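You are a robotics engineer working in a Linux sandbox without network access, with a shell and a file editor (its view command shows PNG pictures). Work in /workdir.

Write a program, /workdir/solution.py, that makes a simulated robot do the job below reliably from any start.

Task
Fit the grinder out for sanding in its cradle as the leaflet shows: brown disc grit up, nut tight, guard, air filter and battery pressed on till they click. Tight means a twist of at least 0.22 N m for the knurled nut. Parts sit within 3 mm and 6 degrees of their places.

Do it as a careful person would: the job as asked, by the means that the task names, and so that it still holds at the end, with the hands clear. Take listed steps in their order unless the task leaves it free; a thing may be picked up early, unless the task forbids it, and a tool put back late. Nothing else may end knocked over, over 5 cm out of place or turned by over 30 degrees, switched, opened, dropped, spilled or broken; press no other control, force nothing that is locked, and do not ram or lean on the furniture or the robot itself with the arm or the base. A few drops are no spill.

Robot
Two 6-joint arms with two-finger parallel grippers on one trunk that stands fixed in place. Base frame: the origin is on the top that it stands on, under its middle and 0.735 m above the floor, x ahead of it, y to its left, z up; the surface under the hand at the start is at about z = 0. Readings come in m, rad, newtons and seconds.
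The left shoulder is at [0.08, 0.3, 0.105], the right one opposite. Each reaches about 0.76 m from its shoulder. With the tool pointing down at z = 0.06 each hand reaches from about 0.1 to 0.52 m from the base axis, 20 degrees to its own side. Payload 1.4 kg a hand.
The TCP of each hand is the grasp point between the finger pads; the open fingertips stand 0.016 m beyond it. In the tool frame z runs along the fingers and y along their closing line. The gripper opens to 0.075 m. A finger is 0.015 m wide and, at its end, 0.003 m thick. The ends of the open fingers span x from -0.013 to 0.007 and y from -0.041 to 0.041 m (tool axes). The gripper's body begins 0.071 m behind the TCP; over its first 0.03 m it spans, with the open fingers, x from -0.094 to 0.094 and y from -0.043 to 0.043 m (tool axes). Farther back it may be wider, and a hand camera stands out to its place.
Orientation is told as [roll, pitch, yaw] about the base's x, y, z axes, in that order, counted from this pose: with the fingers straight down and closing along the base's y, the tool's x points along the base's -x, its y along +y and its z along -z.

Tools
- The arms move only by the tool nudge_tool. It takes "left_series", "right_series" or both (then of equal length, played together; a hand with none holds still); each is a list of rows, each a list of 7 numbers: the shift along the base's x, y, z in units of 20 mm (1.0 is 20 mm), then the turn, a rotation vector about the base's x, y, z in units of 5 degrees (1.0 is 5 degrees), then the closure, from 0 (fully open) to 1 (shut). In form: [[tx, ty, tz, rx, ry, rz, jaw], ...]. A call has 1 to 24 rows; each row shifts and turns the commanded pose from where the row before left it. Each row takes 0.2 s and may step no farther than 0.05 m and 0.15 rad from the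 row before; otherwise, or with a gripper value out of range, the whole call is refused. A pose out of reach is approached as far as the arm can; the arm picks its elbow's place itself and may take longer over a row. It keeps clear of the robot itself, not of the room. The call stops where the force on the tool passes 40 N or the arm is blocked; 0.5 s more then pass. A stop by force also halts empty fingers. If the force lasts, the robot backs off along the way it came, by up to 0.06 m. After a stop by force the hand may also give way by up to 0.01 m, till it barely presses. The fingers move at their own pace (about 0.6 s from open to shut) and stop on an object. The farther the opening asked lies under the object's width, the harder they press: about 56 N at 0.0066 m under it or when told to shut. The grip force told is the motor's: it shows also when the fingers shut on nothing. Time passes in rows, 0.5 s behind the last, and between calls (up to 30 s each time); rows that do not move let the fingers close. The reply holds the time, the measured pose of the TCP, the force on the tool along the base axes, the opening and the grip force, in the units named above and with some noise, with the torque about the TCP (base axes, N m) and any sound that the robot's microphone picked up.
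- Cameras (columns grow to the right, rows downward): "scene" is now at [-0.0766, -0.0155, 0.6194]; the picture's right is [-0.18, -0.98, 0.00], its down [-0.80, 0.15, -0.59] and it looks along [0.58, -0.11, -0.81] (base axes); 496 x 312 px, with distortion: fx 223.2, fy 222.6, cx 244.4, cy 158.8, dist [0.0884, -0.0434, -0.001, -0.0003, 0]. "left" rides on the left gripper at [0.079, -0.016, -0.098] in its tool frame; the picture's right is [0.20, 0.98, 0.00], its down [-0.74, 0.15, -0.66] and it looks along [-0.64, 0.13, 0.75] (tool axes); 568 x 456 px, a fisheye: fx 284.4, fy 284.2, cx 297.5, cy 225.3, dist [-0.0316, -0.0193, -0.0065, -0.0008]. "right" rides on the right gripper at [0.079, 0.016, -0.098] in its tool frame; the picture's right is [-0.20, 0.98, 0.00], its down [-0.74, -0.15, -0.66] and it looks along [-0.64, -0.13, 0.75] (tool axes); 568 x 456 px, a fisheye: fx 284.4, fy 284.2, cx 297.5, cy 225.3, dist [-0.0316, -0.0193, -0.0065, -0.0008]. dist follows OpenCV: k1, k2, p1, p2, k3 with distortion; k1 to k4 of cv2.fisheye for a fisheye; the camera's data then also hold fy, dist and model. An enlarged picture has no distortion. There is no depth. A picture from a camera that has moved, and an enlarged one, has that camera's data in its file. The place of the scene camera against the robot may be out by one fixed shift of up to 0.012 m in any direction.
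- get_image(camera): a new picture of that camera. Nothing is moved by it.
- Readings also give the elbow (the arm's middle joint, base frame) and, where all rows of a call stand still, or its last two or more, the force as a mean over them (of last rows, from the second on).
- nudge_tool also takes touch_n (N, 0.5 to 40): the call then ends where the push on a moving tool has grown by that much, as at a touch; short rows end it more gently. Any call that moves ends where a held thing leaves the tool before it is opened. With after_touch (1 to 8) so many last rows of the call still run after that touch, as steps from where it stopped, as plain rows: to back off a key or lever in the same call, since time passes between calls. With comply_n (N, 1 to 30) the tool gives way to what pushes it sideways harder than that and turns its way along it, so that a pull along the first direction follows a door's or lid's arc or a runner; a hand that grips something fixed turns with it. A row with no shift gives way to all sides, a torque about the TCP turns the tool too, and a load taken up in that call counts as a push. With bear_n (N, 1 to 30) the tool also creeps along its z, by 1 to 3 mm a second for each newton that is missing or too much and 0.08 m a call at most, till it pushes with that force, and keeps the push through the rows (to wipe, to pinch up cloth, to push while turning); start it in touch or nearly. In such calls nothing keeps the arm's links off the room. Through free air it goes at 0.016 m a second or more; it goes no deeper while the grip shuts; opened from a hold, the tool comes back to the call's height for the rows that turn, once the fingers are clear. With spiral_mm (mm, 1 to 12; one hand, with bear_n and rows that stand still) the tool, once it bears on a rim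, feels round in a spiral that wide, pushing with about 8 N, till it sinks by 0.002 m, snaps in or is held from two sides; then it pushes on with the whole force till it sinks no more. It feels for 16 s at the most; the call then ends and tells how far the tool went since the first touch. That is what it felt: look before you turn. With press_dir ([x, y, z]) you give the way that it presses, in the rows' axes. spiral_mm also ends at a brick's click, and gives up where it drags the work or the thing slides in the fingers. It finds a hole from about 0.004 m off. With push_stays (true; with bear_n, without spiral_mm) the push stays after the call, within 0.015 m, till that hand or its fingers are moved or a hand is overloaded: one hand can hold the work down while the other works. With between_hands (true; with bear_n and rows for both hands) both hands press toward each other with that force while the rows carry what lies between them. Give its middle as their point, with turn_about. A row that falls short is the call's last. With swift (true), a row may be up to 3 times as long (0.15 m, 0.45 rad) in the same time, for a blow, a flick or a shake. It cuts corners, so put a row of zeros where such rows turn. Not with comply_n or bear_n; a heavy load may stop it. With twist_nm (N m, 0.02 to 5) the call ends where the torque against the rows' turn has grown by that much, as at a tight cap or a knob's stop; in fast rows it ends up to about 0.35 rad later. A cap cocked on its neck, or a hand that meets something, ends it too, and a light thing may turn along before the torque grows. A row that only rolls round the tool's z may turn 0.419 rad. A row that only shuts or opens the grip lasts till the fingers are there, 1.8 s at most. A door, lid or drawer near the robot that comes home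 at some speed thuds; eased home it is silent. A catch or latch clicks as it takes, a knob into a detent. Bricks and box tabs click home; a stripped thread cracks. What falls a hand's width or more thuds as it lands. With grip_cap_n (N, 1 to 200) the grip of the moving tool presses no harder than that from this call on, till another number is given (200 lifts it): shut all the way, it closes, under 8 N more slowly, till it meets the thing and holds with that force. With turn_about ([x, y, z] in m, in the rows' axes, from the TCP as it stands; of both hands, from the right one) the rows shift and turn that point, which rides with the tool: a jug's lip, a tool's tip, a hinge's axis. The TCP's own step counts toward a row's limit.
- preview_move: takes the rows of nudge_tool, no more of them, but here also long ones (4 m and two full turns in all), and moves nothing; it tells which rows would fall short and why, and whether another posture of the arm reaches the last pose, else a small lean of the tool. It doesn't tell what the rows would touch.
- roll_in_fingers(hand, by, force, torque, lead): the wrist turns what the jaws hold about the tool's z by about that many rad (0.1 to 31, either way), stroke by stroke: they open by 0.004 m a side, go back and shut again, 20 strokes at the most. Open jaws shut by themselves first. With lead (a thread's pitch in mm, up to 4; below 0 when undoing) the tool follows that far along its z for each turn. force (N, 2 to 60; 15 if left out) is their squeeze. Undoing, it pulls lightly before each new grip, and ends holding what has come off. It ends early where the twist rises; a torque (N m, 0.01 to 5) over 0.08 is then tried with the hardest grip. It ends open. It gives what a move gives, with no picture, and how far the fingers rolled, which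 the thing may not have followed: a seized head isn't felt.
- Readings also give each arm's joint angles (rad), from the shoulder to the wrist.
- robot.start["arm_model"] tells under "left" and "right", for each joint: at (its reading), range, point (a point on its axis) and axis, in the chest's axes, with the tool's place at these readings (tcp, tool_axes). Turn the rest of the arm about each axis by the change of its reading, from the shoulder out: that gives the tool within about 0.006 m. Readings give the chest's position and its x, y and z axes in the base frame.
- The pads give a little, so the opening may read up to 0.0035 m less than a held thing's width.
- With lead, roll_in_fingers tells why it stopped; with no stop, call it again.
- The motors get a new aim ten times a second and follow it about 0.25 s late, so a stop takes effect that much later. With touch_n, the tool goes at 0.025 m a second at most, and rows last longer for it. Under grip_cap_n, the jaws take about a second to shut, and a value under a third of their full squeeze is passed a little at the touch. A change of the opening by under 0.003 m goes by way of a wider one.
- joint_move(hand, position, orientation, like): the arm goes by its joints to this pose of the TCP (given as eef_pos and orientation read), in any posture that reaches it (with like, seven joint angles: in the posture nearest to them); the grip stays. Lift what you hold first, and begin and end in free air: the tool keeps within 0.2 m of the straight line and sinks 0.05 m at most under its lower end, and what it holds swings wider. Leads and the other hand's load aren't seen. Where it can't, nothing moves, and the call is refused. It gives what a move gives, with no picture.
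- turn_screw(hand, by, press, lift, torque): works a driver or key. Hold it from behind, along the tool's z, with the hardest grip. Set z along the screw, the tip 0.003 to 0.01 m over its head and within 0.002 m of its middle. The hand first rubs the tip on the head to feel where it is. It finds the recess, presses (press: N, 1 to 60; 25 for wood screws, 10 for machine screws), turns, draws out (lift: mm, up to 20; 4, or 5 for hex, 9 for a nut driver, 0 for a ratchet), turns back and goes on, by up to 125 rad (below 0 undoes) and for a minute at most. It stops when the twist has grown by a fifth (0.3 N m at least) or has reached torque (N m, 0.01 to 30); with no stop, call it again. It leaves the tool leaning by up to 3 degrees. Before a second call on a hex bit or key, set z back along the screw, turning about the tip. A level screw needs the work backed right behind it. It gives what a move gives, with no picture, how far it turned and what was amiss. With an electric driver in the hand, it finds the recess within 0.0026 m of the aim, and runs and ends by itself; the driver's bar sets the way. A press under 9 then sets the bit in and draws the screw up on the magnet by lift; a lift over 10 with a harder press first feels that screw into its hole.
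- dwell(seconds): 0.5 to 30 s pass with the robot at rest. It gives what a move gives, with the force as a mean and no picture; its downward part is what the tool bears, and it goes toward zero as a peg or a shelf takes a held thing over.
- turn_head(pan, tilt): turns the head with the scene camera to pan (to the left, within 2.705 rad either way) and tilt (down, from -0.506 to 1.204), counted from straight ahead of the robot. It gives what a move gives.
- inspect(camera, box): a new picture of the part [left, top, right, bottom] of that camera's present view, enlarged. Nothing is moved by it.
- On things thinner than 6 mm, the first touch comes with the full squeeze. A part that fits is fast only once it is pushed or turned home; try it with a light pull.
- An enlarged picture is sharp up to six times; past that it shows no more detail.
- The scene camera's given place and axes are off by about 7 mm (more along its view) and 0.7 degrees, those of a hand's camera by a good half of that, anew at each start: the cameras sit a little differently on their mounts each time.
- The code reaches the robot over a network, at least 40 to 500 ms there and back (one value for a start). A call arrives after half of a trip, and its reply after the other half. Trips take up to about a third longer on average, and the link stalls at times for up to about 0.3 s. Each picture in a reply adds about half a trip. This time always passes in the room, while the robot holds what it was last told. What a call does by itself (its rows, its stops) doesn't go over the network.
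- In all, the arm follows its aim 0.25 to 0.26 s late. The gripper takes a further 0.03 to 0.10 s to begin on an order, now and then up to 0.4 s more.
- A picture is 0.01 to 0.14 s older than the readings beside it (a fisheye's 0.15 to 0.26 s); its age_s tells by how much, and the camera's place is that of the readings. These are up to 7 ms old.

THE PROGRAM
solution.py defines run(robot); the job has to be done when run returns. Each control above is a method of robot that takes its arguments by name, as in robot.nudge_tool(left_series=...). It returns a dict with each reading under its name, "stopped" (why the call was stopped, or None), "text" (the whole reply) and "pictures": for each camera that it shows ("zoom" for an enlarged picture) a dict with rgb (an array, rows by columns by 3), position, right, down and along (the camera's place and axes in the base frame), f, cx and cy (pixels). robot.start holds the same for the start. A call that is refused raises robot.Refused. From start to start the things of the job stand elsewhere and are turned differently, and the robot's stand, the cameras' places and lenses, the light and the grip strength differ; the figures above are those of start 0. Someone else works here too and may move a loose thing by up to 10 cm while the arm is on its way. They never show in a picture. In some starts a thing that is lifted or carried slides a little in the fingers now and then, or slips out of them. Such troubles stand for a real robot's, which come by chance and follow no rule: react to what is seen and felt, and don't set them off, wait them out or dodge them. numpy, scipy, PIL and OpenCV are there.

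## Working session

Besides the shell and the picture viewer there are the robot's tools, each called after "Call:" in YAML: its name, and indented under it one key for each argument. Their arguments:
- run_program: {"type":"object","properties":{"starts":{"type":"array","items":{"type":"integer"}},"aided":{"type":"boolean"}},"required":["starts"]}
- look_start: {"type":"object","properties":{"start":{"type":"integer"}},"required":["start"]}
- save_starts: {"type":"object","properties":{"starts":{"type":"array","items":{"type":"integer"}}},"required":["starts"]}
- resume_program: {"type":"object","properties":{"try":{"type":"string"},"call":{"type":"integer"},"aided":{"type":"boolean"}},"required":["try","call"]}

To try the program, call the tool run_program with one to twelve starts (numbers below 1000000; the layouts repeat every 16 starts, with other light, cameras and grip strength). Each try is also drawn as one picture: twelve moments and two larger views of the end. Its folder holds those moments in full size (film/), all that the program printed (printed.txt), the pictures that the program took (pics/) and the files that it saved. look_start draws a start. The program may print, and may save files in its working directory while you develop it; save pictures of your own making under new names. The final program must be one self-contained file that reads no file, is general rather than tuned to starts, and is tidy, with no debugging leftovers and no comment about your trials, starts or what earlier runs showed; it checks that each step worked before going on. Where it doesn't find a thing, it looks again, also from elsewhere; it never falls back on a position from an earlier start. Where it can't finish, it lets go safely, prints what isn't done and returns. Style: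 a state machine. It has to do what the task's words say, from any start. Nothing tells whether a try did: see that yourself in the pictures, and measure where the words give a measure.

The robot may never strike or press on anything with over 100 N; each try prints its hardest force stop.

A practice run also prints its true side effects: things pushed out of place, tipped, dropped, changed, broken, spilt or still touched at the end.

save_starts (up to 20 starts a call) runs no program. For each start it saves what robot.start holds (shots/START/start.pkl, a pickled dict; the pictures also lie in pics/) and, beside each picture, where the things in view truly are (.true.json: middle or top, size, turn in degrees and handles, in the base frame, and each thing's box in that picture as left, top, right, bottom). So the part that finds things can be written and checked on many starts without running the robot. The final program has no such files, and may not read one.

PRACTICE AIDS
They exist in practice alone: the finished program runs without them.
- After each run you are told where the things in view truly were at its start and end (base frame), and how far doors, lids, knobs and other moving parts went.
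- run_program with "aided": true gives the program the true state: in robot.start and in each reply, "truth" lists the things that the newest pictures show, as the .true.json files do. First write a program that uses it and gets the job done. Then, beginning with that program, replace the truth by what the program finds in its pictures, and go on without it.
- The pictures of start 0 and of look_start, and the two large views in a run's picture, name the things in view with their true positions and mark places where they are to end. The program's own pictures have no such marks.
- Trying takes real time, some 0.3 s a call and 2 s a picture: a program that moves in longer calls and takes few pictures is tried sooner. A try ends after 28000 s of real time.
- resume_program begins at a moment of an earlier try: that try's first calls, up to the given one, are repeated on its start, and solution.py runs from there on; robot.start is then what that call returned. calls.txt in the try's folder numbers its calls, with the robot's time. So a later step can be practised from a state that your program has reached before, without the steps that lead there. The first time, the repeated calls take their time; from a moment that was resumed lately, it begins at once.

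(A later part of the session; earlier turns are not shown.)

```bash
cd /workdir; cat src/80_parts.py; cat go.py; cat build.sh
```

```text
# ---------------------------------------------------------------------------------------------------------------------
# The parts: how they can be held, where they belong, and the choice among the holds
# ---------------------------------------------------------------------------------------------------------------------

SPINDLE_TOP = 0.164
HOVER, LEAST_HOVER = 0.055, 0.028
TILTS = (-30, -15, 0, 10, 18, 25, 32, 39, 46)
DIPS = (0, 16, 24, 32, 40, 48)
ALONG_X, ALONG_Y = turn(2, np.pi / 2), np.eye(4)
GOOD_TAKE = 0.3
HOOK_DEPTH = 0.003
AMPLE_SPACE = 0.055
MEETING_ROOM = (0.2, -0.12, 0.14), (0.38, 0.12, 0.34)
NUT_GRIP_HEIGHT = 0.1595
STROKE_STEP, STROKE_STEPS = 5, 36


@dataclass
class Grip:
    """The tool's pose in a thing's frame as the jaws begin to close (tool) and once it is lifted (held)."""
    tool: np.ndarray
    held: np.ndarray
    width: float
    opening: float
    cost: float
    on_rim: bool = False
    in_hole: bool = False

    def sinks(self, T):
        """Whether a fingertip would be in the table with the tool at pose T."""
        return T[2] @ (0, 0, 0.016, 1) - np.abs(T[2, :2]) @ (0.0055, self.opening / 2 + 0.002) < -0.0015


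def side_grip(at, heading, tilt, width, opening, cost=0.0):
    """Upright fingers whose lowest corners flank the point at; mm and degrees."""
    t = tilt * DEG
    behind, above = 1.5 + 0.13 * tilt, 16 * np.cos(t) + 5.5 * abs(np.sin(t))
    tool = shift(*np.array(at) * MM) @ turn(2, heading * DEG) @ shift(-behind * MM, 0, above * MM) @ pointing(0, t)
    return Grip(tool, tool, width * MM, opening * MM, cost + abs(tilt - 25) / 400)


def ring_grips(width):
    return [side_grip((0, 0, 0), 0, tilt, width, width + 16) for tilt in TILTS]


def hooks(top):
    """Shut fingers with a corner of their tips in a ring's hole."""
    grips = []
    for tilt, lean in product(range(-42, 55, 6), range(-20, 21, 10)):
        tool = shift(z=top * MM - HOOK_DEPTH) @ turn(2, 0.3 * lean * DEG) @ turn(0, lean * DEG) @ side_grip((0, 0, 0), 0, tilt, 0, 0).tool
        grips.append(Grip(tool, tool, 0, 0, 0.15 * (abs(tilt) < 18) + abs(lean) / 200, in_hole=True))
    return grips


def guard_grips(tilts, height):
    return [side_grip(57 * circle(1, at, at)[0] + height * EZ, at + across, tilt, 2, 24)
            for at, across, tilt in product(range(-72, 73, 18), (-90, 90), tilts)]


def battery_grips():
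    return ([side_grip((4, 0, 74), heading, tilt, 62.6, 75) for heading, tilt in product((0, 180), TILTS)]
            + [side_grip((5.5, 0, 83), heading, tilt, 44.1, 58, 0.1) for heading, tilt in product((-90, 90), TILTS)])


def rim_grips(height, thickness, dips=DIPS):
    """One finger over a disc's rim and one under it. Near the table the hand has to dip, and the disc dips with it."""
    grips = []
    for dip, slant, roll in product(dips, range(-60, 61, 15), (-90, 90)):
        pinch = shift(-0.042, 0, height * MM) @ turn(2, slant * DEG)
        tool, held = (pinch @ pointing(0, (90 - angle) * DEG, roll * DEG) @ shift(z=-0.009) for angle in (dip, 0))
        grips.append(Grip(tool, held, thickness * MM, (thickness + 16 + abs(dip) * 0.4) * MM, abs(dip) / 80, on_rim=True))
    return grips


def pinches(at, across, width, depths, rolls=(0, 180)):
    """Grips from all round a closing line, turned from the y axis by across; the tips reach one of the depths past it."""
    tools = [(shift(*np.array(at) * MM) @ across @ pointing(0, angle * DEG, roll * DEG) @ shift(0.002, 0, (depth - 16) * MM), depth)
             for angle, roll, depth in product(range(0, 360, 15), rolls, depths)]
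    return [Grip(tool, tool, width * MM, min((width + 16) * MM, FULL_GAP), (max(depths) - depth) / 100) for tool, depth in tools]


def hole_pinches(top, depth):
    """A corner of one finger in a disc's hole and the other finger at its rim, from either face."""
    grips = [replace(side_grip((0, 27.5, top - depth), 0, tilt, 45, 51, 0.25), in_hole=True) for tilt in (-32, 32, 39, 46)]
    return grips + turned_over(grips, top / 2)


def overturn(middle):
    return shift(z=2 * middle * MM) @ turn(0, np.pi)


def turned_over(grips, middle):
    return [replace(grip, tool=overturn(middle) @ grip.tool, held=overturn(middle) @ grip.held) for grip in grips]


@dataclass
class Part:
    """seat: its place on the grinder. entry, release: the heights there at which it first touches and is let go.
    By lead_in below its entry it can no longer sit on a rim.
    It is fitted with one of the grips; spare grips and hooks only serve to carry or drag it to a better place,
    and fallen grips to pick it up when it lies otherwise than upright."""
    title: str
    seat: tuple
    entry: float
    release: float
    grips: list
    spare_grips: list = ()
    hooks: list = ()
    fallen_grips: list = ()
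    clicks: bool = False
    lean: float = 0.0
    play: float = 0.005
    lead_in: float = 0.0033

    def at(self, height):
        return shift(*self.seat[:2], height)

    @property
    def clear(self):
        """The height from which on it can move sideways."""
        return self.entry if self.seat[0] else SPINDLE_TOP


PARTS = {
    "guard": Part("guard", (0, 0, 0.1049), 0.1217, 0.105, guard_grips(TILTS[2:], 32), guard_grips((-27, -19, -10), 41), clicks=True,
                  fallen_grips=[grip for at in (-72, 72) for grip in pinches(57 * circle(1, at, at)[0] + 36 * EZ, turn(2, (at + 90) * DEG), 2, [8])]
                  + pinches((0, 0, 7), ALONG_Y, 55.4, [4])),
    "flange": Part("steel flange", (0, 0, 0.1258), SPINDLE_TOP, 0.128, ring_grips(38), hooks=hooks(7.6),
                   fallen_grips=pinches((0, 0, 3.8), ALONG_Y, 38, (0, 3, 6), [0])),
    "pad": Part("backing pad", (0, 0, 0.1338), SPINDLE_TOP, 0.135, rim_grips(14, 7.5),
                fallen_grips=rim_grips(14, 7.5, -np.array(DIPS[1:])) + turned_over(ring_grips(36), 2.3) + hole_pinches(18, 4.5)[:4]),
    "disc": Part("brown disc", (0, 0, 0.1519), SPINDLE_TOP, 0.158, rim_grips(0.5, 1), lean=7 * DEG,
                 fallen_grips=rim_grips(0.5, 1, -np.array(DIPS[1:])) + hole_pinches(1, 1)),
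    "nut": Part("knurled nut", (0, 0, 0.153), SPINDLE_TOP, 0.1605, ring_grips(40), hooks=hooks(14) + turned_over(hooks(14), 7), play=0.002,
                fallen_grips=pinches((0, 0, 7), ALONG_Y, 40, (1, 4, 7), [0])),
    "filter": Part("air filter", (0.152, 0, 0.0583), 0.0987, 0.059, [side_grip((0, 0, 25), 0, t, 56.8, 75) for t in TILTS],
                   [side_grip((0, 0, 34), 90, t, 41.8, 60, 0.1) for t in TILTS], clicks=True,
                   fallen_grips=pinches((0, 0, 10), ALONG_Y, 56.8, [4]) + pinches((0, 26.5, 18), ALONG_X, 41.8, [6])),
    "battery": Part("battery", (0.2404, 0, 0.028), 0.105, 0.029, battery_grips(), clicks=True, lead_in=0.011,
                    fallen_grips=pinches((5, 0, 38), ALONG_Y, 62.6, [10]) + pinches((1.2, 0, 38), ALONG_X, 52.5, [10])),
}


@dataclass
class Take:
    """A hand's way to a thing: the grip, with the thing's frame spun by one of its symmetries, and the way in."""
    side: str
    grip: Grip
    spin: np.ndarray
    way: np.ndarray
    score: float
    direct: bool
    ease: float = 0.0
    slide: np.ndarray = None
    hover: float = HOVER

    def tool(self, T, back=0.0):
        return T @ self.spin @ shift(*-back * self.way) @ self.grip.tool

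    def is_like(self, take):
        return take.side == self.side and norm(to_twist(inverse(take.tool(np.eye(4))) @ self.tool(np.eye(4)))[3:]) < 20 * DEG

    def way_in(self, T):
        return [self.tool(T, back * self.hover) for back in (0, 0.25, 0.55, 1)]

    def way_on(self, T):
        return [] if self.slide is None else [self.slid(T, k) for k in range(1, len(self.slide))]

    def slid(self, T, k):
        """The tool at a step of a drag; each step is a twist about the hole."""
        hole = shift(*T[:2, 3], HOOK_DEPTH)
        return hole @ from_twist(self.slide[k]) @ inverse(hole) @ self.tool(T)


def spins_of(name):
    count = KINDS[name].symmetry or 24
    return turn(2, np.arange(count) * 2 * np.pi / count)


def raised(heights):
    return np.array([shift(z=height) for height in heights])


def freed(width):
    return min(width + 0.005, FULL_GAP)


def room_at(points, obstacles):
    return np.min([shape.distance(carry(inverse(T), points), 1.0) for shape, T in obstacles], 0)


class Chooser:
    def __init__(self, world):
        self.world, self.planner, self.random = world, Planner(world), np.random.default_rng(0)

    def without(self, name):
        """A chooser for the time when no hand holds this part."""
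        twin = self.world.copy()
        twin.forget(name)
        return Chooser(twin)

    @staticmethod
    def stretch(side, T):
        """An arm that reaches far is a less exact one."""
        return max(0.0, norm(T[:2, 3] - base_of(side)[:2]) - 0.42)

    def put_ease(self, name, side, held, width, places, heights):
        """For each of the places, how easily this hold lowers the part through the heights and lets go at the first."""
        poses = raised(heights) @ places[:, None] @ held
        tools = np.concatenate([poses[:, :1], poses, poses[:, :1] @ shift(z=-0.03)], 1)
        gaps = [freed(width), *[width] * len(heights), freed(width)]
        return self.planner.ease(side, tools, gaps, self.planner.obstacles((name,)))

    def seat_ease(self, name, side, held, width):
        """The same for each spin of the part on its seat."""
        part = PARTS[name]
        places = self.world.pose("grinder") @ part.at(0) @ spins_of(name) @ turn(1, part.lean)
        return self.put_ease(name, side, held, width, places, (part.release, (part.release + part.clear) / 2, part.clear + 0.008))

    def seating_grips(self, name, fallen=False):
        """The sides and grips with which the part can be fitted, and how easily."""
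        grips = [*PARTS[name].grips, *(grip for grip in PARTS[name].fallen_grips if grip.on_rim and fallen)]
        holds, alone = {grip.held.tobytes(): grip for grip in grips}, self.without(name)
        ease = {(side, key): alone.seat_ease(name, side, grip.held, grip.width).max()
                for side in SIDES for key, grip in holds.items()}
        options = [(side, grip, ease[side, grip.held.tobytes()]) for side in SIDES for grip in grips]
        return [option for option in options if option[2] > 0.05]

    def take_ease(self, name, T, takes):
        """How easily one hand goes through each of these takes of the part at pose T."""
        obstacles = self.planner.obstacles((name,)) + [(KINDS[name].shape, T)] * (not takes[0].grip.in_hole)
        tools = np.array([take.way_in(T) + take.way_on(T) for take in takes])
        return self.planner.ease(takes[0].side, tools, [[take.grip.opening] for take in takes], obstacles)

    def takes(self, name, T, options, direct, hover=HOVER):
        """The ways to take the part from pose T with these sides and grips, the best first."""
        takes = []
        for side, in_hole in product(SIDES, (False, True)):
            some = [Take(side, grip, spin, way, score, direct, hover=hover)
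                    for hand, grip, score in options if (hand, grip.in_hole) == (side, in_hole)
                    for spin in spins_of(name) if (tool := T @ spin @ grip.tool)[2, 2] < 0.5 and not grip.sinks(tool)
                    for way in (grip.tool[:3, 2], -(T @ spin)[2, :3])[:1 if grip.on_rim else 2]]
            for take, ease in zip(some, self.take_ease(name, T, some) if some else ()):
                if ease > 0:
                    score = min(ease, take.score) + 0.1 * (ease + take.score) - take.grip.cost - self.stretch(side, T)
                    takes.append(replace(take, score=score, ease=ease))
        return sorted(takes, key=lambda take: -take.score)

    def drags(self, name):
        """Ways to draw a ring along the table to where there is more room. They grow step by step, and the best go on."""
        T, obstacles, random = self.world.pose(name), self.planner.obstacles((name,)), self.random
        column = T[:3, 3] + np.outer((0.005, 0.04, 0.065, 0.09), EZ)
        least, drags = min(room_at(column, obstacles)[0], 0.023) - 0.002, []
        hooked = self.takes(name, T, [(side, hook, 1) for side in SIDES for hook in PARTS[name].hooks], False)
        front = [replace(take, slide=np.zeros((2, 6))) for take in hooked[:60]]
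        while front and len(front[0].slide) < 22:
            grown, cells, odds = [], {}, np.exp([4 * take.score for take in front])
            for take in random.choice(front, 400, p=odds / odds.sum()):
                step = take.slide[-1] - take.slide[-2] + random.normal(0, (0.003, 0.003, 0, 0.02, 0.02, 0.025))
                step = np.r_[0.009 * unit(step[:3]), 0.8 * step[3:]]
                grown.append(replace(take, slide=np.vstack([take.slide, take.slide[-1] + step])))
            for side in SIDES:
                some = [take for take in grown if take.side == side]
                if not some:
                    continue
                ends, tools = np.array([take.slide[-1] for take in some]), np.array([take.slid(T, -1) for take in some])
                rooms, eases = room_at(column + ends[:, None, :3], obstacles), self.planner.ease(side, tools[:, None], 0, obstacles)
                for take, end, room, ease in zip(some, ends, rooms, eases):
                    if ease > 0 and room[0] > least and norm(end[3:]) < 0.45:
                        take.score, take.ease = min(take.score, ease - take.grip.cost) - 0.02 * (1 - ease), min(take.ease, ease)
                        cells.setdefault((side, *(end[:2] // 0.015)), []).append((take.score + 0.3 * ease, take))
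                        if room.min() > 0.8 * AMPLE_SPACE:
                            cost = max(0, 1 - room.min() / AMPLE_SPACE) + norm(end[:2]) + norm(end[3:]) / 5
                            drags.append(replace(take, score=take.score + 0.1 * (ease - 1) - cost))
            front = [take for cell in cells.values() for _, take in sorted(cell, key=lambda pair: -pair[0])[:3]]
        return sorted(drags, key=lambda take: -take.score)[:12]

    def best_takes(self, name, may_shift, tried):
        """Ways that lead straight to the seat; where those are poor, ways to move the part to a better place first.
        What is like a way that was tried before ranks lower."""
        part, T = PARTS[name], self.world.pose(name)
        fallen = lean_of(T) > 3 * DEG or abs(T[2, 3] - KINDS[name].level) > 0.004
        takes = self.takes(name, T, self.seating_grips(name, fallen), True)

        def wanting():
            return not takes or ((may_shift or fallen) and max(take.score for take in takes) < GOOD_TAKE)

        if wanting():
            grips = (*part.grips, *part.spare_grips, *(part.fallen_grips if fallen else ()))
            takes += self.takes(name, T, [(side, grip, 0.6) for side in SIDES for grip in grips], False)
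        if wanting() and part.hooks and carry(T, KINDS[name].shape.skin)[:, 2].max() < 0.016:
            takes += self.drags(name)
        if all(take.ease < 0.1 for take in takes) or tried[2:]:
            grips = (*part.grips, *part.spare_grips, *part.fallen_grips)
            takes += self.takes(name, T, [(side, grip, 0.15) for side in SIDES for grip in grips], False, LEAST_HOVER)
        takes = [replace(take, score=take.score + 0.1 * take.direct - 0.12 * sum(map(take.is_like, tried))) for take in takes]
        return sorted(takes, key=lambda take: -take.score)

    def meetings(self, name, side):
        """Postures in which this hand can offer the part to the other, each with that hand's take; the best first."""
        world, part, taker, up = self.world, PARTS[name], other(side), shift(z=1.0)
        hold, seating = inverse(world.value[name]), {id(grip): ease for hand, grip, ease in self.seating_grips(name) if hand == taker}
        takes = []
        for grip in (grip for grip in (*part.grips, *part.spare_grips) if np.allclose(grip.tool, grip.held)):
            some = [Take(taker, grip, spin, grip.tool[:3, 2], 0, id(grip) in seating) for spin in spins_of(name)]
            hand, tools = hand_balls(taker, round(grip.opening / MM)), np.array([take.way_in(up) for take in some])
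            gaps = self.planner.distance(carry(tools, hand[:, :3]), hand[:, 3], [(world.shape(side), up @ hold)], True).min(1)
            takes += [replace(take, score=min(gap / AMPLE_CLEARANCE, 1) + 0.7 * take.direct + seating.get(id(grip), 0) - grip.cost)
                      for take, gap in zip(some, gaps) if gap > 0.3 * AMPLE_CLEARANCE]
        takes = sorted(takes, key=lambda take: -take.score - self.random.normal(0, 0.1))[:120]
        places = np.tile(np.eye(4), (30000, 1, 1))
        places[:, :3, :3] = Rotation.from_quat(self.random.normal(size=(len(places), 4))).as_matrix()
        places[:, :3, 3] = self.random.uniform(*MEETING_ROOM, (len(places), 3))
        rooms = joint_room(joint_angles(side, places[:, None] @ hold @ raised((0, -HOVER)))).min(1)
        places, rooms, options = places[rooms > 0.22][:1500], rooms[rooms > 0.22][:1500], []
        for take in takes:
            room = np.minimum(rooms, joint_room(joint_angles(taker, places[:, None] @ take.way_in(np.eye(4))[::3])).min(1))
            scores = take.score + 4 * np.minimum(room, 0.35) - 3 * places[:, 2, 3]
            options += [(scores[k], places[k], take) for k in np.argsort(-scores)[:3] if room[k] > 0.15]
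        for _, T, take in sorted(options, key=lambda option: -option[0])[:80]:
            twin, joints = world.copy(), joint_angles(side, T @ hold)
            twin.joints[side] = joints - world.joint_error(side)
            take = replace(take, ease=Chooser(twin).take_ease(name, T, [take])[0])
            clear = self.planner.clearance(side, joints[None], world.gap[side], self.planner.obstacles(), self.planner.load(side))
            if take.ease > 0.25 and clear[0] >= ROUTE_CLEARANCE:
                yield joints, take

    def free_spots(self, name):
        """A few spots of the table with room for the part, the handiest first."""
        spots = np.array(lattice(np.arange(0.14, 0.46, 0.04), np.arange(-0.4, 0.25, 0.04), [0.02]))
        room = room_at(spots, self.planner.obstacles((name,))) - norm(KINDS[name].shape.skin[:, :2], axis=1).max()
        appeal = np.minimum(room, 0.09) - 0.15 * norm(spots[:, :2] - (0.26, -0.12), axis=1)
        spots, appeal = spots[room > 0.02], appeal[room > 0.02]
        for _ in range(min(5, len(spots))):
            spot = spots[appeal.argmax()]
            appeal -= 0.05 * (norm(spots - spot, axis=1) < 0.09)
            yield spot[:2]

    def stroke(self):
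        """The side, the grip and the falling angles about the spindle that give the nut its longest easy turn."""
        angles, obstacles, options = -np.arange(0, 720, STROKE_STEP) * DEG, self.planner.obstacles(("nut",)), []
        places = self.world.pose("grinder") @ turn(2, angles[:len(angles) // 2, None]) @ raised((NUT_GRIP_HEIGHT, SPINDLE_TOP))
        for side, grip in product(SIDES, PARTS["nut"].grips):
            easy = np.tile(self.planner.ease(side, places @ grip.tool, grip.opening, obstacles) > 0.2, 2)
            for run in np.split(np.arange(len(easy)), np.flatnonzero(~easy)):
                run = run[1:STROKE_STEPS]
                options.append((len(run) / STROKE_STEPS - 4 * grip.cost - 2 * self.stretch(side, places[0, 0]), side, grip, run))
        options = [option for option in options if len(option[3]) > 8]
        if not options:
            raise Setback("there is no room to turn the nut")
        _, side, grip, run = max(options, key=lambda option: option[0])
        return side, grip, angles[run]

    def resting_place(self, name, side, held, width):
        """A free place on the table to which this hold can bring the part, and from which it is easy to fit."""
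        options, best = sorted(self.seating_grips(name), key=lambda option: option[1].cost - option[2])[:24], (-9, None)
        for spot in self.free_spots(name):
            places = shift(*spot) @ turn(2, np.arange(0, 360, 20) * DEG)
            eases = self.put_ease(name, side, held, width, places, (0, 0.025, HOVER))
            for k in np.argsort(-eases)[:len(places) if KINDS[name].symmetry else 1]:
                if eases[k] > max(best[0], 0):
                    takes = self.without(name).takes(name, places[k], options, True)
                    best = max(best, (min(eases[k], takes[0].score if takes else -1), places[k]), key=lambda pair: pair[0])
            if best[0] > 0.7:
                break
        return best[1]


#!/usr/bin/env python3
"""go.py [-r run call] [-c 'python code appended'] [-f file]: builds the development solution.py"""
import sys,glob,base64,subprocess
a=sys.argv[1:]; extra=''
while a:
    if a[0]=='-r':
        d=glob.glob(f'/workdir/runs/{a[1]}*')[0]; f=f'{d}/cp/{int(a[2]):03d}.gz'; extra+=f"\nDEV['resume']={base64.b64encode(open(f,'rb').read())!r}\n"; print(d); a=a[3:]
    elif a[0]=='-c': extra+='\n'+a[1]+'\n'; a=a[2:]
    elif a[0]=='-f': extra+='\n'+open(a[1]).read(); a=a[2:]
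open('/tmp/extra.py','w').write(extra); subprocess.run('/workdir/build.sh dev/tail0.py dev/tail.py /tmp/extra.py',shell=True)
#!/bin/sh
# usage: build.sh [extra dev files appended]
cd /workdir; cat src/*.py "$@" > solution.py; python3 -m py_compile solution.py
```

```bash
cd /workdir; ./build.sh; wc solution.py; grep -n "DEV\|truth" solution.py | head; cp -r src dev/src_v2
```

```text
  2646  16141 136328 solution.py
```

Call:
run_program:
  starts: [120,121,122,123,124,125,126,127,128,129,130,131]

```text
start 120: the program ran to its end; ended at 893 s after 377 calls; force stops 0; side effects: none; picture: runs/040_start120/film.png
truly, at the start (base frame, m): steel flange middle [0.245, 0.145, 0.004], turned -68.0 degrees; red backing pad middle [0.28, 0.24, 0.069], turned -90.0 degrees; brown sanding disc middle [0.42, 0.24, 0.061], turned -90.0 degrees; black guard middle [0.256, -0.237, 0.027], turned -147.0 degrees; knurled nut middle [0.486, 0.088, 0.007], turned 169.0 degrees; orange air filter middle [0.385, -0.252, 0.022], turned 146.0 degrees; battery pack middle [0.515, -0.236, 0.05], turned 176.0 degrees; blue sanding disc middle [0.36, 0.37, 0.061], turned -90.0 degrees; cordless grinder middle [0.411, -0.006, 0.096], turned -90.0 degrees; torch middle [0.67, 0.44, 0.022], turned -102.0 degrees; lid middle [0.67, -0.47, 0.153], turned -80.0 degrees; penetrating oil can middle [0.67, -0.47, 0.081], turned -80.0 degrees; leaflet middle [0.661, -0.019, 0.133], turned -89.0 degrees
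truly, at the end (base frame, m): red backing pad middle [0.359, 0.092, 0.143], turned -90.0 degrees; brown sanding disc middle [0.359, 0.092, 0.153], turned -134.0 degrees; black guard middle [0.36, 0.08, 0.132], turned -90.0 degrees; knurled nut middle [0.36, 0.091, 0.16], turned 146.0 degrees; orange air filter middle [0.359, -0.061, 0.08], turned -90.0 degrees; battery pack middle [0.359, -0.151, 0.078], turned -90.0 degrees; blue sanding disc middle [0.36, 0.37, 0.061], turned -90.0 degrees; lid middle [0.67, -0.47, 0.153], turned -80.0 degrees; penetrating oil can middle [0.67, -0.47, 0.081], turned -80.0 degrees
Setback: the knurled nut cannot be gripped where it lies.
Setback: the knurled nut cannot be gripped where it lies.
Setback: no clear way was found.
The grinder is fitted out for sanding.

start 121: the program ran to its end; ended at 1110 s after 420 calls; force stops 0; side effects: none; picture: runs/040_start121/film.png
truly, at the start (base frame, m): steel flange middle [0.44, 0.08, 0.004], turned 91.0 degrees; red backing pad middle [0.28, 0.24, 0.069], turned -90.0 degrees; brown sanding disc middle [0.42, 0.24, 0.061], turned -90.0 degrees; black guard middle [0.198, -0.321, 0.027], turned -17.0 degrees; knurled nut middle [0.433, -0.199, 0.007], turned -1.0 degrees; orange air filter middle [0.325, -0.329, 0.022], turned 101.0 degrees; battery pack middle [0.259, -0.05, 0.05], turned 61.0 degrees; blue sanding disc middle [0.36, 0.37, 0.061], turned -90.0 degrees; cordless grinder middle [0.411, -0.006, 0.096], turned -90.0 degrees; torch middle [0.67, 0.44, 0.022], turned -102.0 degrees; lid middle [0.67, -0.47, 0.153], turned -80.0 degrees; penetrating oil can middle [0.67, -0.47, 0.081], turned -80.0 degrees; leaflet middle [0.646,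 -0.03, 0.133], turned -93.0 degrees
truly, at the end (base frame, m): red backing pad middle [0.36, 0.091, 0.143], turned -97.0 degrees; brown sanding disc middle [0.36, 0.091, 0.153], turned -138.0 degrees; black guard middle [0.361, 0.08, 0.132], turned -90.0 degrees; knurled nut middle [0.361, 0.091, 0.16], turned -7.0 degrees; orange air filter middle [0.36, -0.061, 0.08], turned -91.0 degrees; battery pack middle [0.359, -0.151, 0.078], turned -90.0 degrees; blue sanding disc middle [0.36, 0.37, 0.061], turned -90.0 degrees; lid middle [0.67, -0.47, 0.153], turned -80.0 degrees; penetrating oil can middle [0.67, -0.47, 0.081], turned -80.0 degrees
The grinder is fitted out for sanding.

start 122: the program ran to its end; ended at 958 s after 407 calls; force stops 0; side effects: none; picture: runs/040_start122/film.png
truly, at the start (base frame, m): steel flange middle [0.16, 0.165, 0.004], turned -163.0 degrees; red backing pad middle [0.28, 0.34, 0.069], turned -90.0 degrees; brown sanding disc middle [0.42, 0.34, 0.061], turned -90.0 degrees; black guard middle [0.084, -0.142, 0.027], turned -138.0 degrees; knurled nut middle [0.453, 0.198, 0.007], turned 120.0 degrees; orange air filter middle [0.262, -0.087, 0.022], turned -127.0 degrees; battery pack middle [0.43, -0.123, 0.05], turned 140.0 degrees; blue sanding disc middle [0.36, 0.47, 0.061], turned -90.0 degrees; cordless grinder middle [0.411, 0.094, 0.096], turned -90.0 degrees; lid middle [0.67, -0.37, 0.153], turned -80.0 degrees; penetrating oil can middle [0.67, -0.37, 0.081], turned -80.0 degrees; torch middle [0.67, 0.54, 0.022], turned -102.0 degrees; leaflet middle [0.643, 0.0, 0.133], turned -89.0 degrees
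truly, at the end (base frame, m): steel flange middle [0.359, 0.19, 0.13], turned 40.0 degrees; red backing pad middle [0.359, 0.191, 0.143], turned -93.0 degrees; brown sanding disc middle [0.359, 0.191, 0.153], turned -122.0 degrees; black guard middle [0.359, 0.179, 0.132], turned -90.0 degrees; knurled nut middle [0.359, 0.191, 0.16], turned 130.0 degrees; orange air filter middle [0.359, 0.039, 0.08], turned -90.0 degrees; battery pack middle [0.359, -0.051, 0.078], turned -89.0 degrees; blue sanding disc middle [0.36, 0.47, 0.061], turned -90.0 degrees; lid middle [0.67, -0.37, 0.153], turned -80.0 degrees
The grinder is fitted out for sanding.

start 123: the program ran to its end; ended at 827 s after 375 calls; force stops 0; side effects: none; picture: runs/040_start123/film.png
truly, at the start (base frame, m): steel flange middle [0.296, -0.198, 0.004], turned 159.0 degrees; red backing pad middle [0.28, 0.29, 0.069], turned -90.0 degrees; brown sanding disc middle [0.42, 0.29, 0.061], turned -90.0 degrees; black guard middle [0.213, -0.313, 0.027], turned 72.0 degrees; knurled nut middle [0.21, 0.049, 0.007], turned -42.0 degrees; orange air filter middle [0.217, -0.164, 0.022], turned -76.0 degrees; battery pack middle [0.476, -0.143, 0.05], turned -49.0 degrees; blue sanding disc middle [0.36, 0.42, 0.061], turned -90.0 degrees; cordless grinder middle [0.411, 0.044, 0.096], turned -90.0 degrees; lid middle [0.67, -0.42, 0.153], turned -80.0 degrees; penetrating oil can middle [0.67, -0.42, 0.081], turned -80.0 degrees; torch middle [0.67, 0.49, 0.022], turned -102.0 degrees; leaflet middle [0.635, 0.014, 0.133], turned -92.0 degrees
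truly, at the end (base frame, m): red backing pad middle [0.358, 0.141, 0.143], turned -101.0 degrees; brown sanding disc middle [0.358, 0.142, 0.153], turned -134.0 degrees; black guard middle [0.359, 0.13, 0.132], turned -90.0 degrees; knurled nut middle [0.359, 0.141, 0.16], turned 17.0 degrees; orange air filter middle [0.359, -0.011, 0.08], turned -90.0 degrees; battery pack middle [0.359, -0.1, 0.078], turned -90.0 degrees; blue sanding disc middle [0.36, 0.42, 0.061], turned -90.0 degrees; lid middle [0.67, -0.42, 0.153], turned -80.0 degrees; penetrating oil can middle [0.67, -0.42, 0.081], turned -80.0 degrees
The grinder is fitted out for sanding.

start 124: the program ran to its end; ended at 927 s after 415 calls; force stops 0; side effects: none; picture: runs/040_start124/film.png
truly, at the start (base frame, m): steel flange middle [0.097, 0.07, 0.004], turned -26.0 degrees; red backing pad middle [0.28, 0.24, 0.069], turned -90.0 degrees; brown sanding disc middle [0.42, 0.24, 0.061], turned -90.0 degrees; black guard middle [0.28, -0.272, 0.027], turned 137.0 degrees; knurled nut middle [0.272, -0.019, 0.007], turned 124.0 degrees; orange air filter middle [0.417, -0.274, 0.022], turned -17.0 degrees; battery pack middle [0.503, -0.194, 0.05], turned -141.0 degrees; blue sanding disc middle [0.36, 0.37, 0.061], turned -90.0 degrees; cordless grinder middle [0.411, -0.006, 0.096], turned -90.0 degrees; torch middle [0.67, 0.44, 0.022], turned -102.0 degrees; lid middle [0.67, -0.47, 0.153], turned -80.0 degrees; penetrating oil can middle [0.67, -0.47, 0.081], turned -80.0 degrees; leaflet middle [0.658, -0.048, 0.133], turned -89.0 degrees
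truly, at the end (base frame, m): red backing pad middle [0.358, 0.091, 0.143], turned -91.0 degrees; brown sanding disc middle [0.358, 0.091, 0.153], turned -135.0 degrees; black guard middle [0.359, 0.08, 0.132], turned -90.0 degrees; knurled nut middle [0.359, 0.091, 0.16], turned 145.0 degrees; orange air filter middle [0.359, -0.061, 0.08], turned 90.0 degrees; battery pack middle [0.359, -0.151, 0.078], turned -89.0 degrees; blue sanding disc middle [0.36, 0.37, 0.061], turned -90.0 degrees; lid middle [0.67, -0.47, 0.153], turned -80.0 degrees
Setback: the steel flange is no longer where it was.
Setback: the knurled nut is not in the hand.
The grinder is fitted out for sanding.

start 125: the program ran to its end; ended at 976 s after 404 calls; force stops 0; side effects: none; picture: runs/040_start125/film.png
truly, at the start (base frame, m): steel flange middle [0.173, 0.08, 0.004], turned -133.0 degrees; red backing pad middle [0.28, 0.24, 0.069], turned -90.0 degrees; brown sanding disc middle [0.42, 0.24, 0.061], turned -90.0 degrees; black guard middle [0.134, -0.172, 0.027], turned -97.0 degrees; knurled nut middle [0.356, -0.3, 0.007], turned 121.0 degrees; orange air filter middle [0.457, -0.182, 0.022], turned 104.0 degrees; battery pack middle [0.234, -0.042, 0.05], turned 46.0 degrees; blue sanding disc middle [0.36, 0.37, 0.061], turned -90.0 degrees; cordless grinder middle [0.411, -0.006, 0.096], turned -90.0 degrees; torch middle [0.67, 0.44, 0.022], turned -102.0 degrees; lid middle [0.67, -0.47, 0.153], turned -80.0 degrees; penetrating oil can middle [0.67, -0.47, 0.081], turned -80.0 degrees; leaflet middle [0.646, 0.069, 0.133], turned -85.0 degrees
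truly, at the end (base frame, m): red backing pad middle [0.36, 0.091, 0.143], turned -91.0 degrees; brown sanding disc middle [0.36, 0.091, 0.153], turned -135.0 degrees; black guard middle [0.361, 0.08, 0.132], turned -91.0 degrees; knurled nut middle [0.361, 0.091, 0.16], turned 146.0 degrees; orange air filter middle [0.36, -0.061, 0.08], turned 90.0 degrees; battery pack middle [0.359, -0.151, 0.078], turned -91.0 degrees; blue sanding disc middle [0.36, 0.37, 0.061], turned -90.0 degrees; lid middle [0.67, -0.47, 0.153], turned -80.0 degrees
Setback: the steel flange is no longer where it was.
The grinder is fitted out for sanding.

start 126: the program ran to its end; ended at 1001 s after 411 calls; force stops 0; side effects: none; picture: runs/040_start126/film.png
truly, at the start (base frame, m): steel flange middle [0.327, 0.106, 0.004], turned 154.0 degrees; red backing pad middle [0.28, 0.04, 0.069], turned -90.0 degrees; brown sanding disc middle [0.42, 0.04, 0.061], turned -90.0 degrees; black guard middle [0.12, -0.499, 0.027], turned -108.0 degrees; knurled nut middle [0.308, -0.49, 0.007], turned -45.0 degrees; orange air filter middle [0.172, -0.166, 0.022], turned -70.0 degrees; battery pack middle [0.491, -0.495, 0.05], turned 96.0 degrees; blue sanding disc middle [0.36, 0.17, 0.061], turned -90.0 degrees; torch middle [0.67, 0.24, 0.022], turned -102.0 degrees
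truly, at the end (base frame, m): red backing pad middle [0.359, -0.11, 0.143], turned -97.0 degrees; brown sanding disc middle [0.359, -0.11, 0.153], turned -42.0 degrees; black guard middle [0.36, -0.122, 0.132], turned -90.0 degrees; knurled nut middle [0.36, -0.11, 0.16], turned -30.0 degrees; orange air filter middle [0.359, -0.262, 0.08], turned 90.0 degrees; battery pack middle [0.359, -0.352, 0.078], turned -90.0 degrees; cordless grinder middle [0.41, -0.207, 0.096], turned -90.0 degrees; blue sanding disc middle [0.36, 0.17, 0.061], turned -90.0 degrees; lid middle [0.67, -0.67, 0.153], turned -80.0 degrees
Setback: the steel flange has less room than it seemed.
The grinder is fitted out for sanding.

start 127: the program ran to its end; ended at 1012 s after 388 calls; force stops 0; side effects: none; picture: runs/040_start127/film.png
truly, at the start (base frame, m): steel flange middle [0.202, -0.085, 0.004], turned -5.0 degrees; red backing pad middle [0.28, 0.04, 0.069], turned -90.0 degrees; brown sanding disc middle [0.42, 0.04, 0.061], turned -90.0 degrees; black guard middle [0.154, -0.553, 0.027], turned -124.0 degrees; knurled nut middle [0.315, -0.44, 0.007], turned 158.0 degrees; orange air filter middle [0.173, -0.379, 0.022], turned 148.0 degrees; battery pack middle [0.434, -0.576, 0.05], turned -59.0 degrees; blue sanding disc middle [0.36, 0.17, 0.061], turned -90.0 degrees; torch middle [0.67, 0.24, 0.022], turned -102.0 degrees
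truly, at the end (base frame, m): red backing pad middle [0.358, -0.11, 0.143], turned -88.0 degrees; brown sanding disc middle [0.358, -0.109, 0.153], turned -73.0 degrees; black guard middle [0.359, -0.121, 0.132], turned -89.0 degrees; knurled nut middle [0.359, -0.11, 0.16], turned 152.0 degrees; orange air filter middle [0.361, -0.262, 0.08], turned 91.0 degrees; battery pack middle [0.361, -0.351, 0.078], turned -89.0 degrees; cordless grinder middle [0.411, -0.205, 0.096], turned -89.0 degrees; blue sanding disc middle [0.36, 0.17, 0.061], turned -90.0 degrees; lid middle [0.67, -0.67, 0.153], turned -80.0 degrees
Setback: the air filter is no longer where it was.
The grinder is fitted out for sanding.

start 128: the program ran to its end; ended at 971 s after 397 calls; force stops 0; side effects: none; picture: runs/040_start128/film.png
truly, at the start (base frame, m): steel flange middle [0.204, 0.011, 0.004], turned 80.0 degrees; red backing pad middle [0.28, 0.14, 0.069], turned -90.0 degrees; brown sanding disc middle [0.42, 0.14, 0.061], turned -90.0 degrees; black guard middle [0.282, -0.467, 0.027], turned 73.0 degrees; knurled nut middle [0.416, 0.071, 0.007], turned -121.0 degrees; orange air filter middle [0.123, -0.175, 0.022], turned 45.0 degrees; battery pack middle [0.272, -0.17, 0.05], turned -176.0 degrees; blue sanding disc middle [0.36, 0.27, 0.061], turned -90.0 degrees; cordless grinder middle [0.411, -0.106, 0.096], turned -90.0 degrees; torch middle [0.67, 0.34, 0.022], turned -102.0 degrees; leaflet middle [0.66, -0.058, 0.133], turned -89.0 degrees; lid middle [0.67, -0.57, 0.153], turned -80.0 degrees; penetrating oil can middle [0.67, -0.57, 0.081], turned -80.0 degrees
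truly, at the end (base frame, m): steel flange middle [0.359, -0.01, 0.13], turned 60.0 degrees; red backing pad middle [0.359, -0.01, 0.143], turned -69.0 degrees; brown sanding disc middle [0.358, -0.01, 0.153], turned -126.0 degrees; black guard middle [0.359, -0.021, 0.132], turned -90.0 degrees; knurled nut middle [0.359, -0.01, 0.16], turned -85.0 degrees; orange air filter middle [0.359, -0.162, 0.08], turned -89.0 degrees; battery pack middle [0.36, -0.251, 0.078], turned -89.0 degrees; blue sanding disc middle [0.36, 0.27, 0.061], turned -90.0 degrees; lid middle [0.67, -0.57, 0.153], turned -80.0 degrees
Setback: the knurled nut is no longer where it was.
The grinder is fitted out for sanding.

start 129: the program ran to its end; ended at 1174 s after 414 calls; force stops 0; side effects: none; picture: runs/040_start129/film.png
truly, at the start (base frame, m): steel flange middle [0.276, 0.173, 0.004], turned 78.0 degrees; red backing pad middle [0.28, 0.24, 0.069], turned -90.0 degrees; brown sanding disc middle [0.42, 0.24, 0.061], turned -90.0 degrees; black guard middle [0.193, -0.317, 0.027], turned -173.0 degrees; knurled nut middle [0.316, -0.274, 0.007], turned 83.0 degrees; orange air filter middle [0.197, -0.071, 0.022], turned 14.0 degrees; battery pack middle [0.512, -0.333, 0.05], turned 126.0 degrees; blue sanding disc middle [0.36, 0.37, 0.061], turned -90.0 degrees; cordless grinder middle [0.411, -0.006, 0.096], turned -90.0 degrees; torch middle [0.67, 0.44, 0.022], turned -102.0 degrees; leaflet middle [0.631, 0.068, 0.133], turned -94.0 degrees; lid middle [0.67, -0.47, 0.153], turned -80.0 degrees; penetrating oil can middle [0.67, -0.47, 0.081], turned -80.0 degrees
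truly, at the end (base frame, m): red backing pad middle [0.358, 0.091, 0.143], turned -93.0 degrees; brown sanding disc middle [0.358, 0.091, 0.153], turned -136.0 degrees; black guard middle [0.359, 0.079, 0.132], turned -90.0 degrees; knurled nut middle [0.359, 0.091, 0.16], turned 71.0 degrees; orange air filter middle [0.359, -0.061, 0.08], turned 90.0 degrees; battery pack middle [0.359, -0.151, 0.078], turned -90.0 degrees; blue sanding disc middle [0.36, 0.37, 0.061], turned -90.0 degrees; lid middle [0.67, -0.47, 0.153], turned -80.0 degrees
Setback: the guard is no longer where it was.
The grinder is fitted out for sanding.

start 130: the program ran to its end; ended at 172 s after 69 calls; force stops 1, the hardest at 44 N; side effects: none; picture: runs/040_start130/film.png
truly, at the start (base frame, m): steel flange middle [0.266, -0.083, 0.004], turned -161.0 degrees; red backing pad middle [0.28, 0.24, 0.069], turned -90.0 degrees; brown sanding disc middle [0.42, 0.24, 0.061], turned -90.0 degrees; black guard middle [0.259, -0.251, 0.027], turned -76.0 degrees; knurled nut middle [0.465, 0.019, 0.007], turned 35.0 degrees; orange air filter middle [0.257, 0.081, 0.022], turned 110.0 degrees; battery pack middle [0.512, -0.233, 0.05], turned 68.0 degrees; blue sanding disc middle [0.36, 0.37, 0.061], turned -90.0 degrees; cordless grinder middle [0.411, -0.006, 0.096], turned -90.0 degrees; torch middle [0.67, 0.44, 0.022], turned -102.0 degrees; lid middle [0.67, -0.47, 0.153], turned -80.0 degrees; penetrating oil can middle [0.67, -0.47, 0.081], turned -80.0 degrees; leaflet middle [0.636, 0.059, 0.133], turned -85.0 degrees
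truly, at the end (base frame, m): steel flange middle [0.266, -0.083, 0.004], turned -161.0 degrees; red backing pad middle [0.28, 0.24, 0.069], turned -90.0 degrees; brown sanding disc middle [0.42, 0.24, 0.061], turned -90.0 degrees; black guard middle [0.317, -0.538, 0.027], turned 120.0 degrees; knurled nut middle [0.465, 0.019, 0.007], turned 35.0 degrees; orange air filter middle [0.257, 0.081, 0.022], turned 110.0 degrees; battery pack middle [0.512, -0.233, 0.05], turned 68.0 degrees; blue sanding disc middle [0.36, 0.37, 0.061], turned -90.0 degrees; lid middle [0.67, -0.47, 0.153], turned -80.0 degrees; penetrating oil can middle [0.67, -0.47, 0.081], turned -80.0 degrees; cordless grinder middle [0.41, -0.013, 0.096], turned -90.0 degrees
Setback: the guard is not in the hand.
Setback: the arm was stopped on its way.
Setback: the arm was stopped on its way.
Setback: the arm met something.
Setback: the arm met something.
Setback: the arm met something.
Setback: the arm met something.
Setback: the arm met something.
Setback: the arm met something.
Setback: the arm met something.
Setback: the arm met something.
Setback: the arm met something.
Setback: the arm met something.
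Not done: guard, steel flange, backing pad, brown disc, knurled nut, air filter, battery.

start 131: the program ran to its end; ended at 1163 s after 476 calls; force stops 0; side effects: none; picture: runs/040_start131/film.png
truly, at the start (base frame, m): steel flange middle [0.451, 0.125, 0.004], turned -169.0 degrees; red backing pad middle [0.28, 0.24, 0.069], turned -90.0 degrees; brown sanding disc middle [0.42, 0.24, 0.061], turned -90.0 degrees; black guard middle [0.168, -0.156, 0.027], turned 80.0 degrees; knurled nut middle [0.463, 0.047, 0.007], turned 98.0 degrees; orange air filter middle [0.128, 0.039, 0.022], turned 142.0 degrees; battery pack middle [0.427, -0.332, 0.05], turned -32.0 degrees; blue sanding disc middle [0.36, 0.37, 0.061], turned -90.0 degrees; cordless grinder middle [0.411, -0.006, 0.096], turned -90.0 degrees; torch middle [0.67, 0.44, 0.022], turned -102.0 degrees; lid middle [0.67, -0.47, 0.153], turned -80.0 degrees; leaflet middle [0.666, 0.095, 0.133], turned -91.0 degrees; penetrating oil can middle [0.67, -0.47, 0.081], turned -80.0 degrees
truly, at the end (base frame, m): red backing pad middle [0.358, 0.091, 0.143], turned -92.0 degrees; brown sanding disc middle [0.358, 0.091, 0.153], turned -135.0 degrees; black guard middle [0.359, 0.08, 0.132], turned -90.0 degrees; knurled nut middle [0.359, 0.091, 0.16], turned 83.0 degrees; orange air filter middle [0.359, -0.061, 0.08], turned 90.0 degrees; battery pack middle [0.359, -0.151, 0.078], turned -90.0 degrees; blue sanding disc middle [0.36, 0.37, 0.061], turned -90.0 degrees; lid middle [0.67, -0.47, 0.153], turned -80.0 degrees; penetrating oil can middle [0.67, -0.47, 0.081], turned -80.0 degrees
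Setback: the steel flange is no longer where it was.
Setback: the steel flange has less room than it seemed.
Setback: the steel flange has less room than it seemed.
Setback: the steel flange has less room than it seemed.
Setback: the knurled nut is no longer where it was.
The grinder is fitted out for sanding.
```

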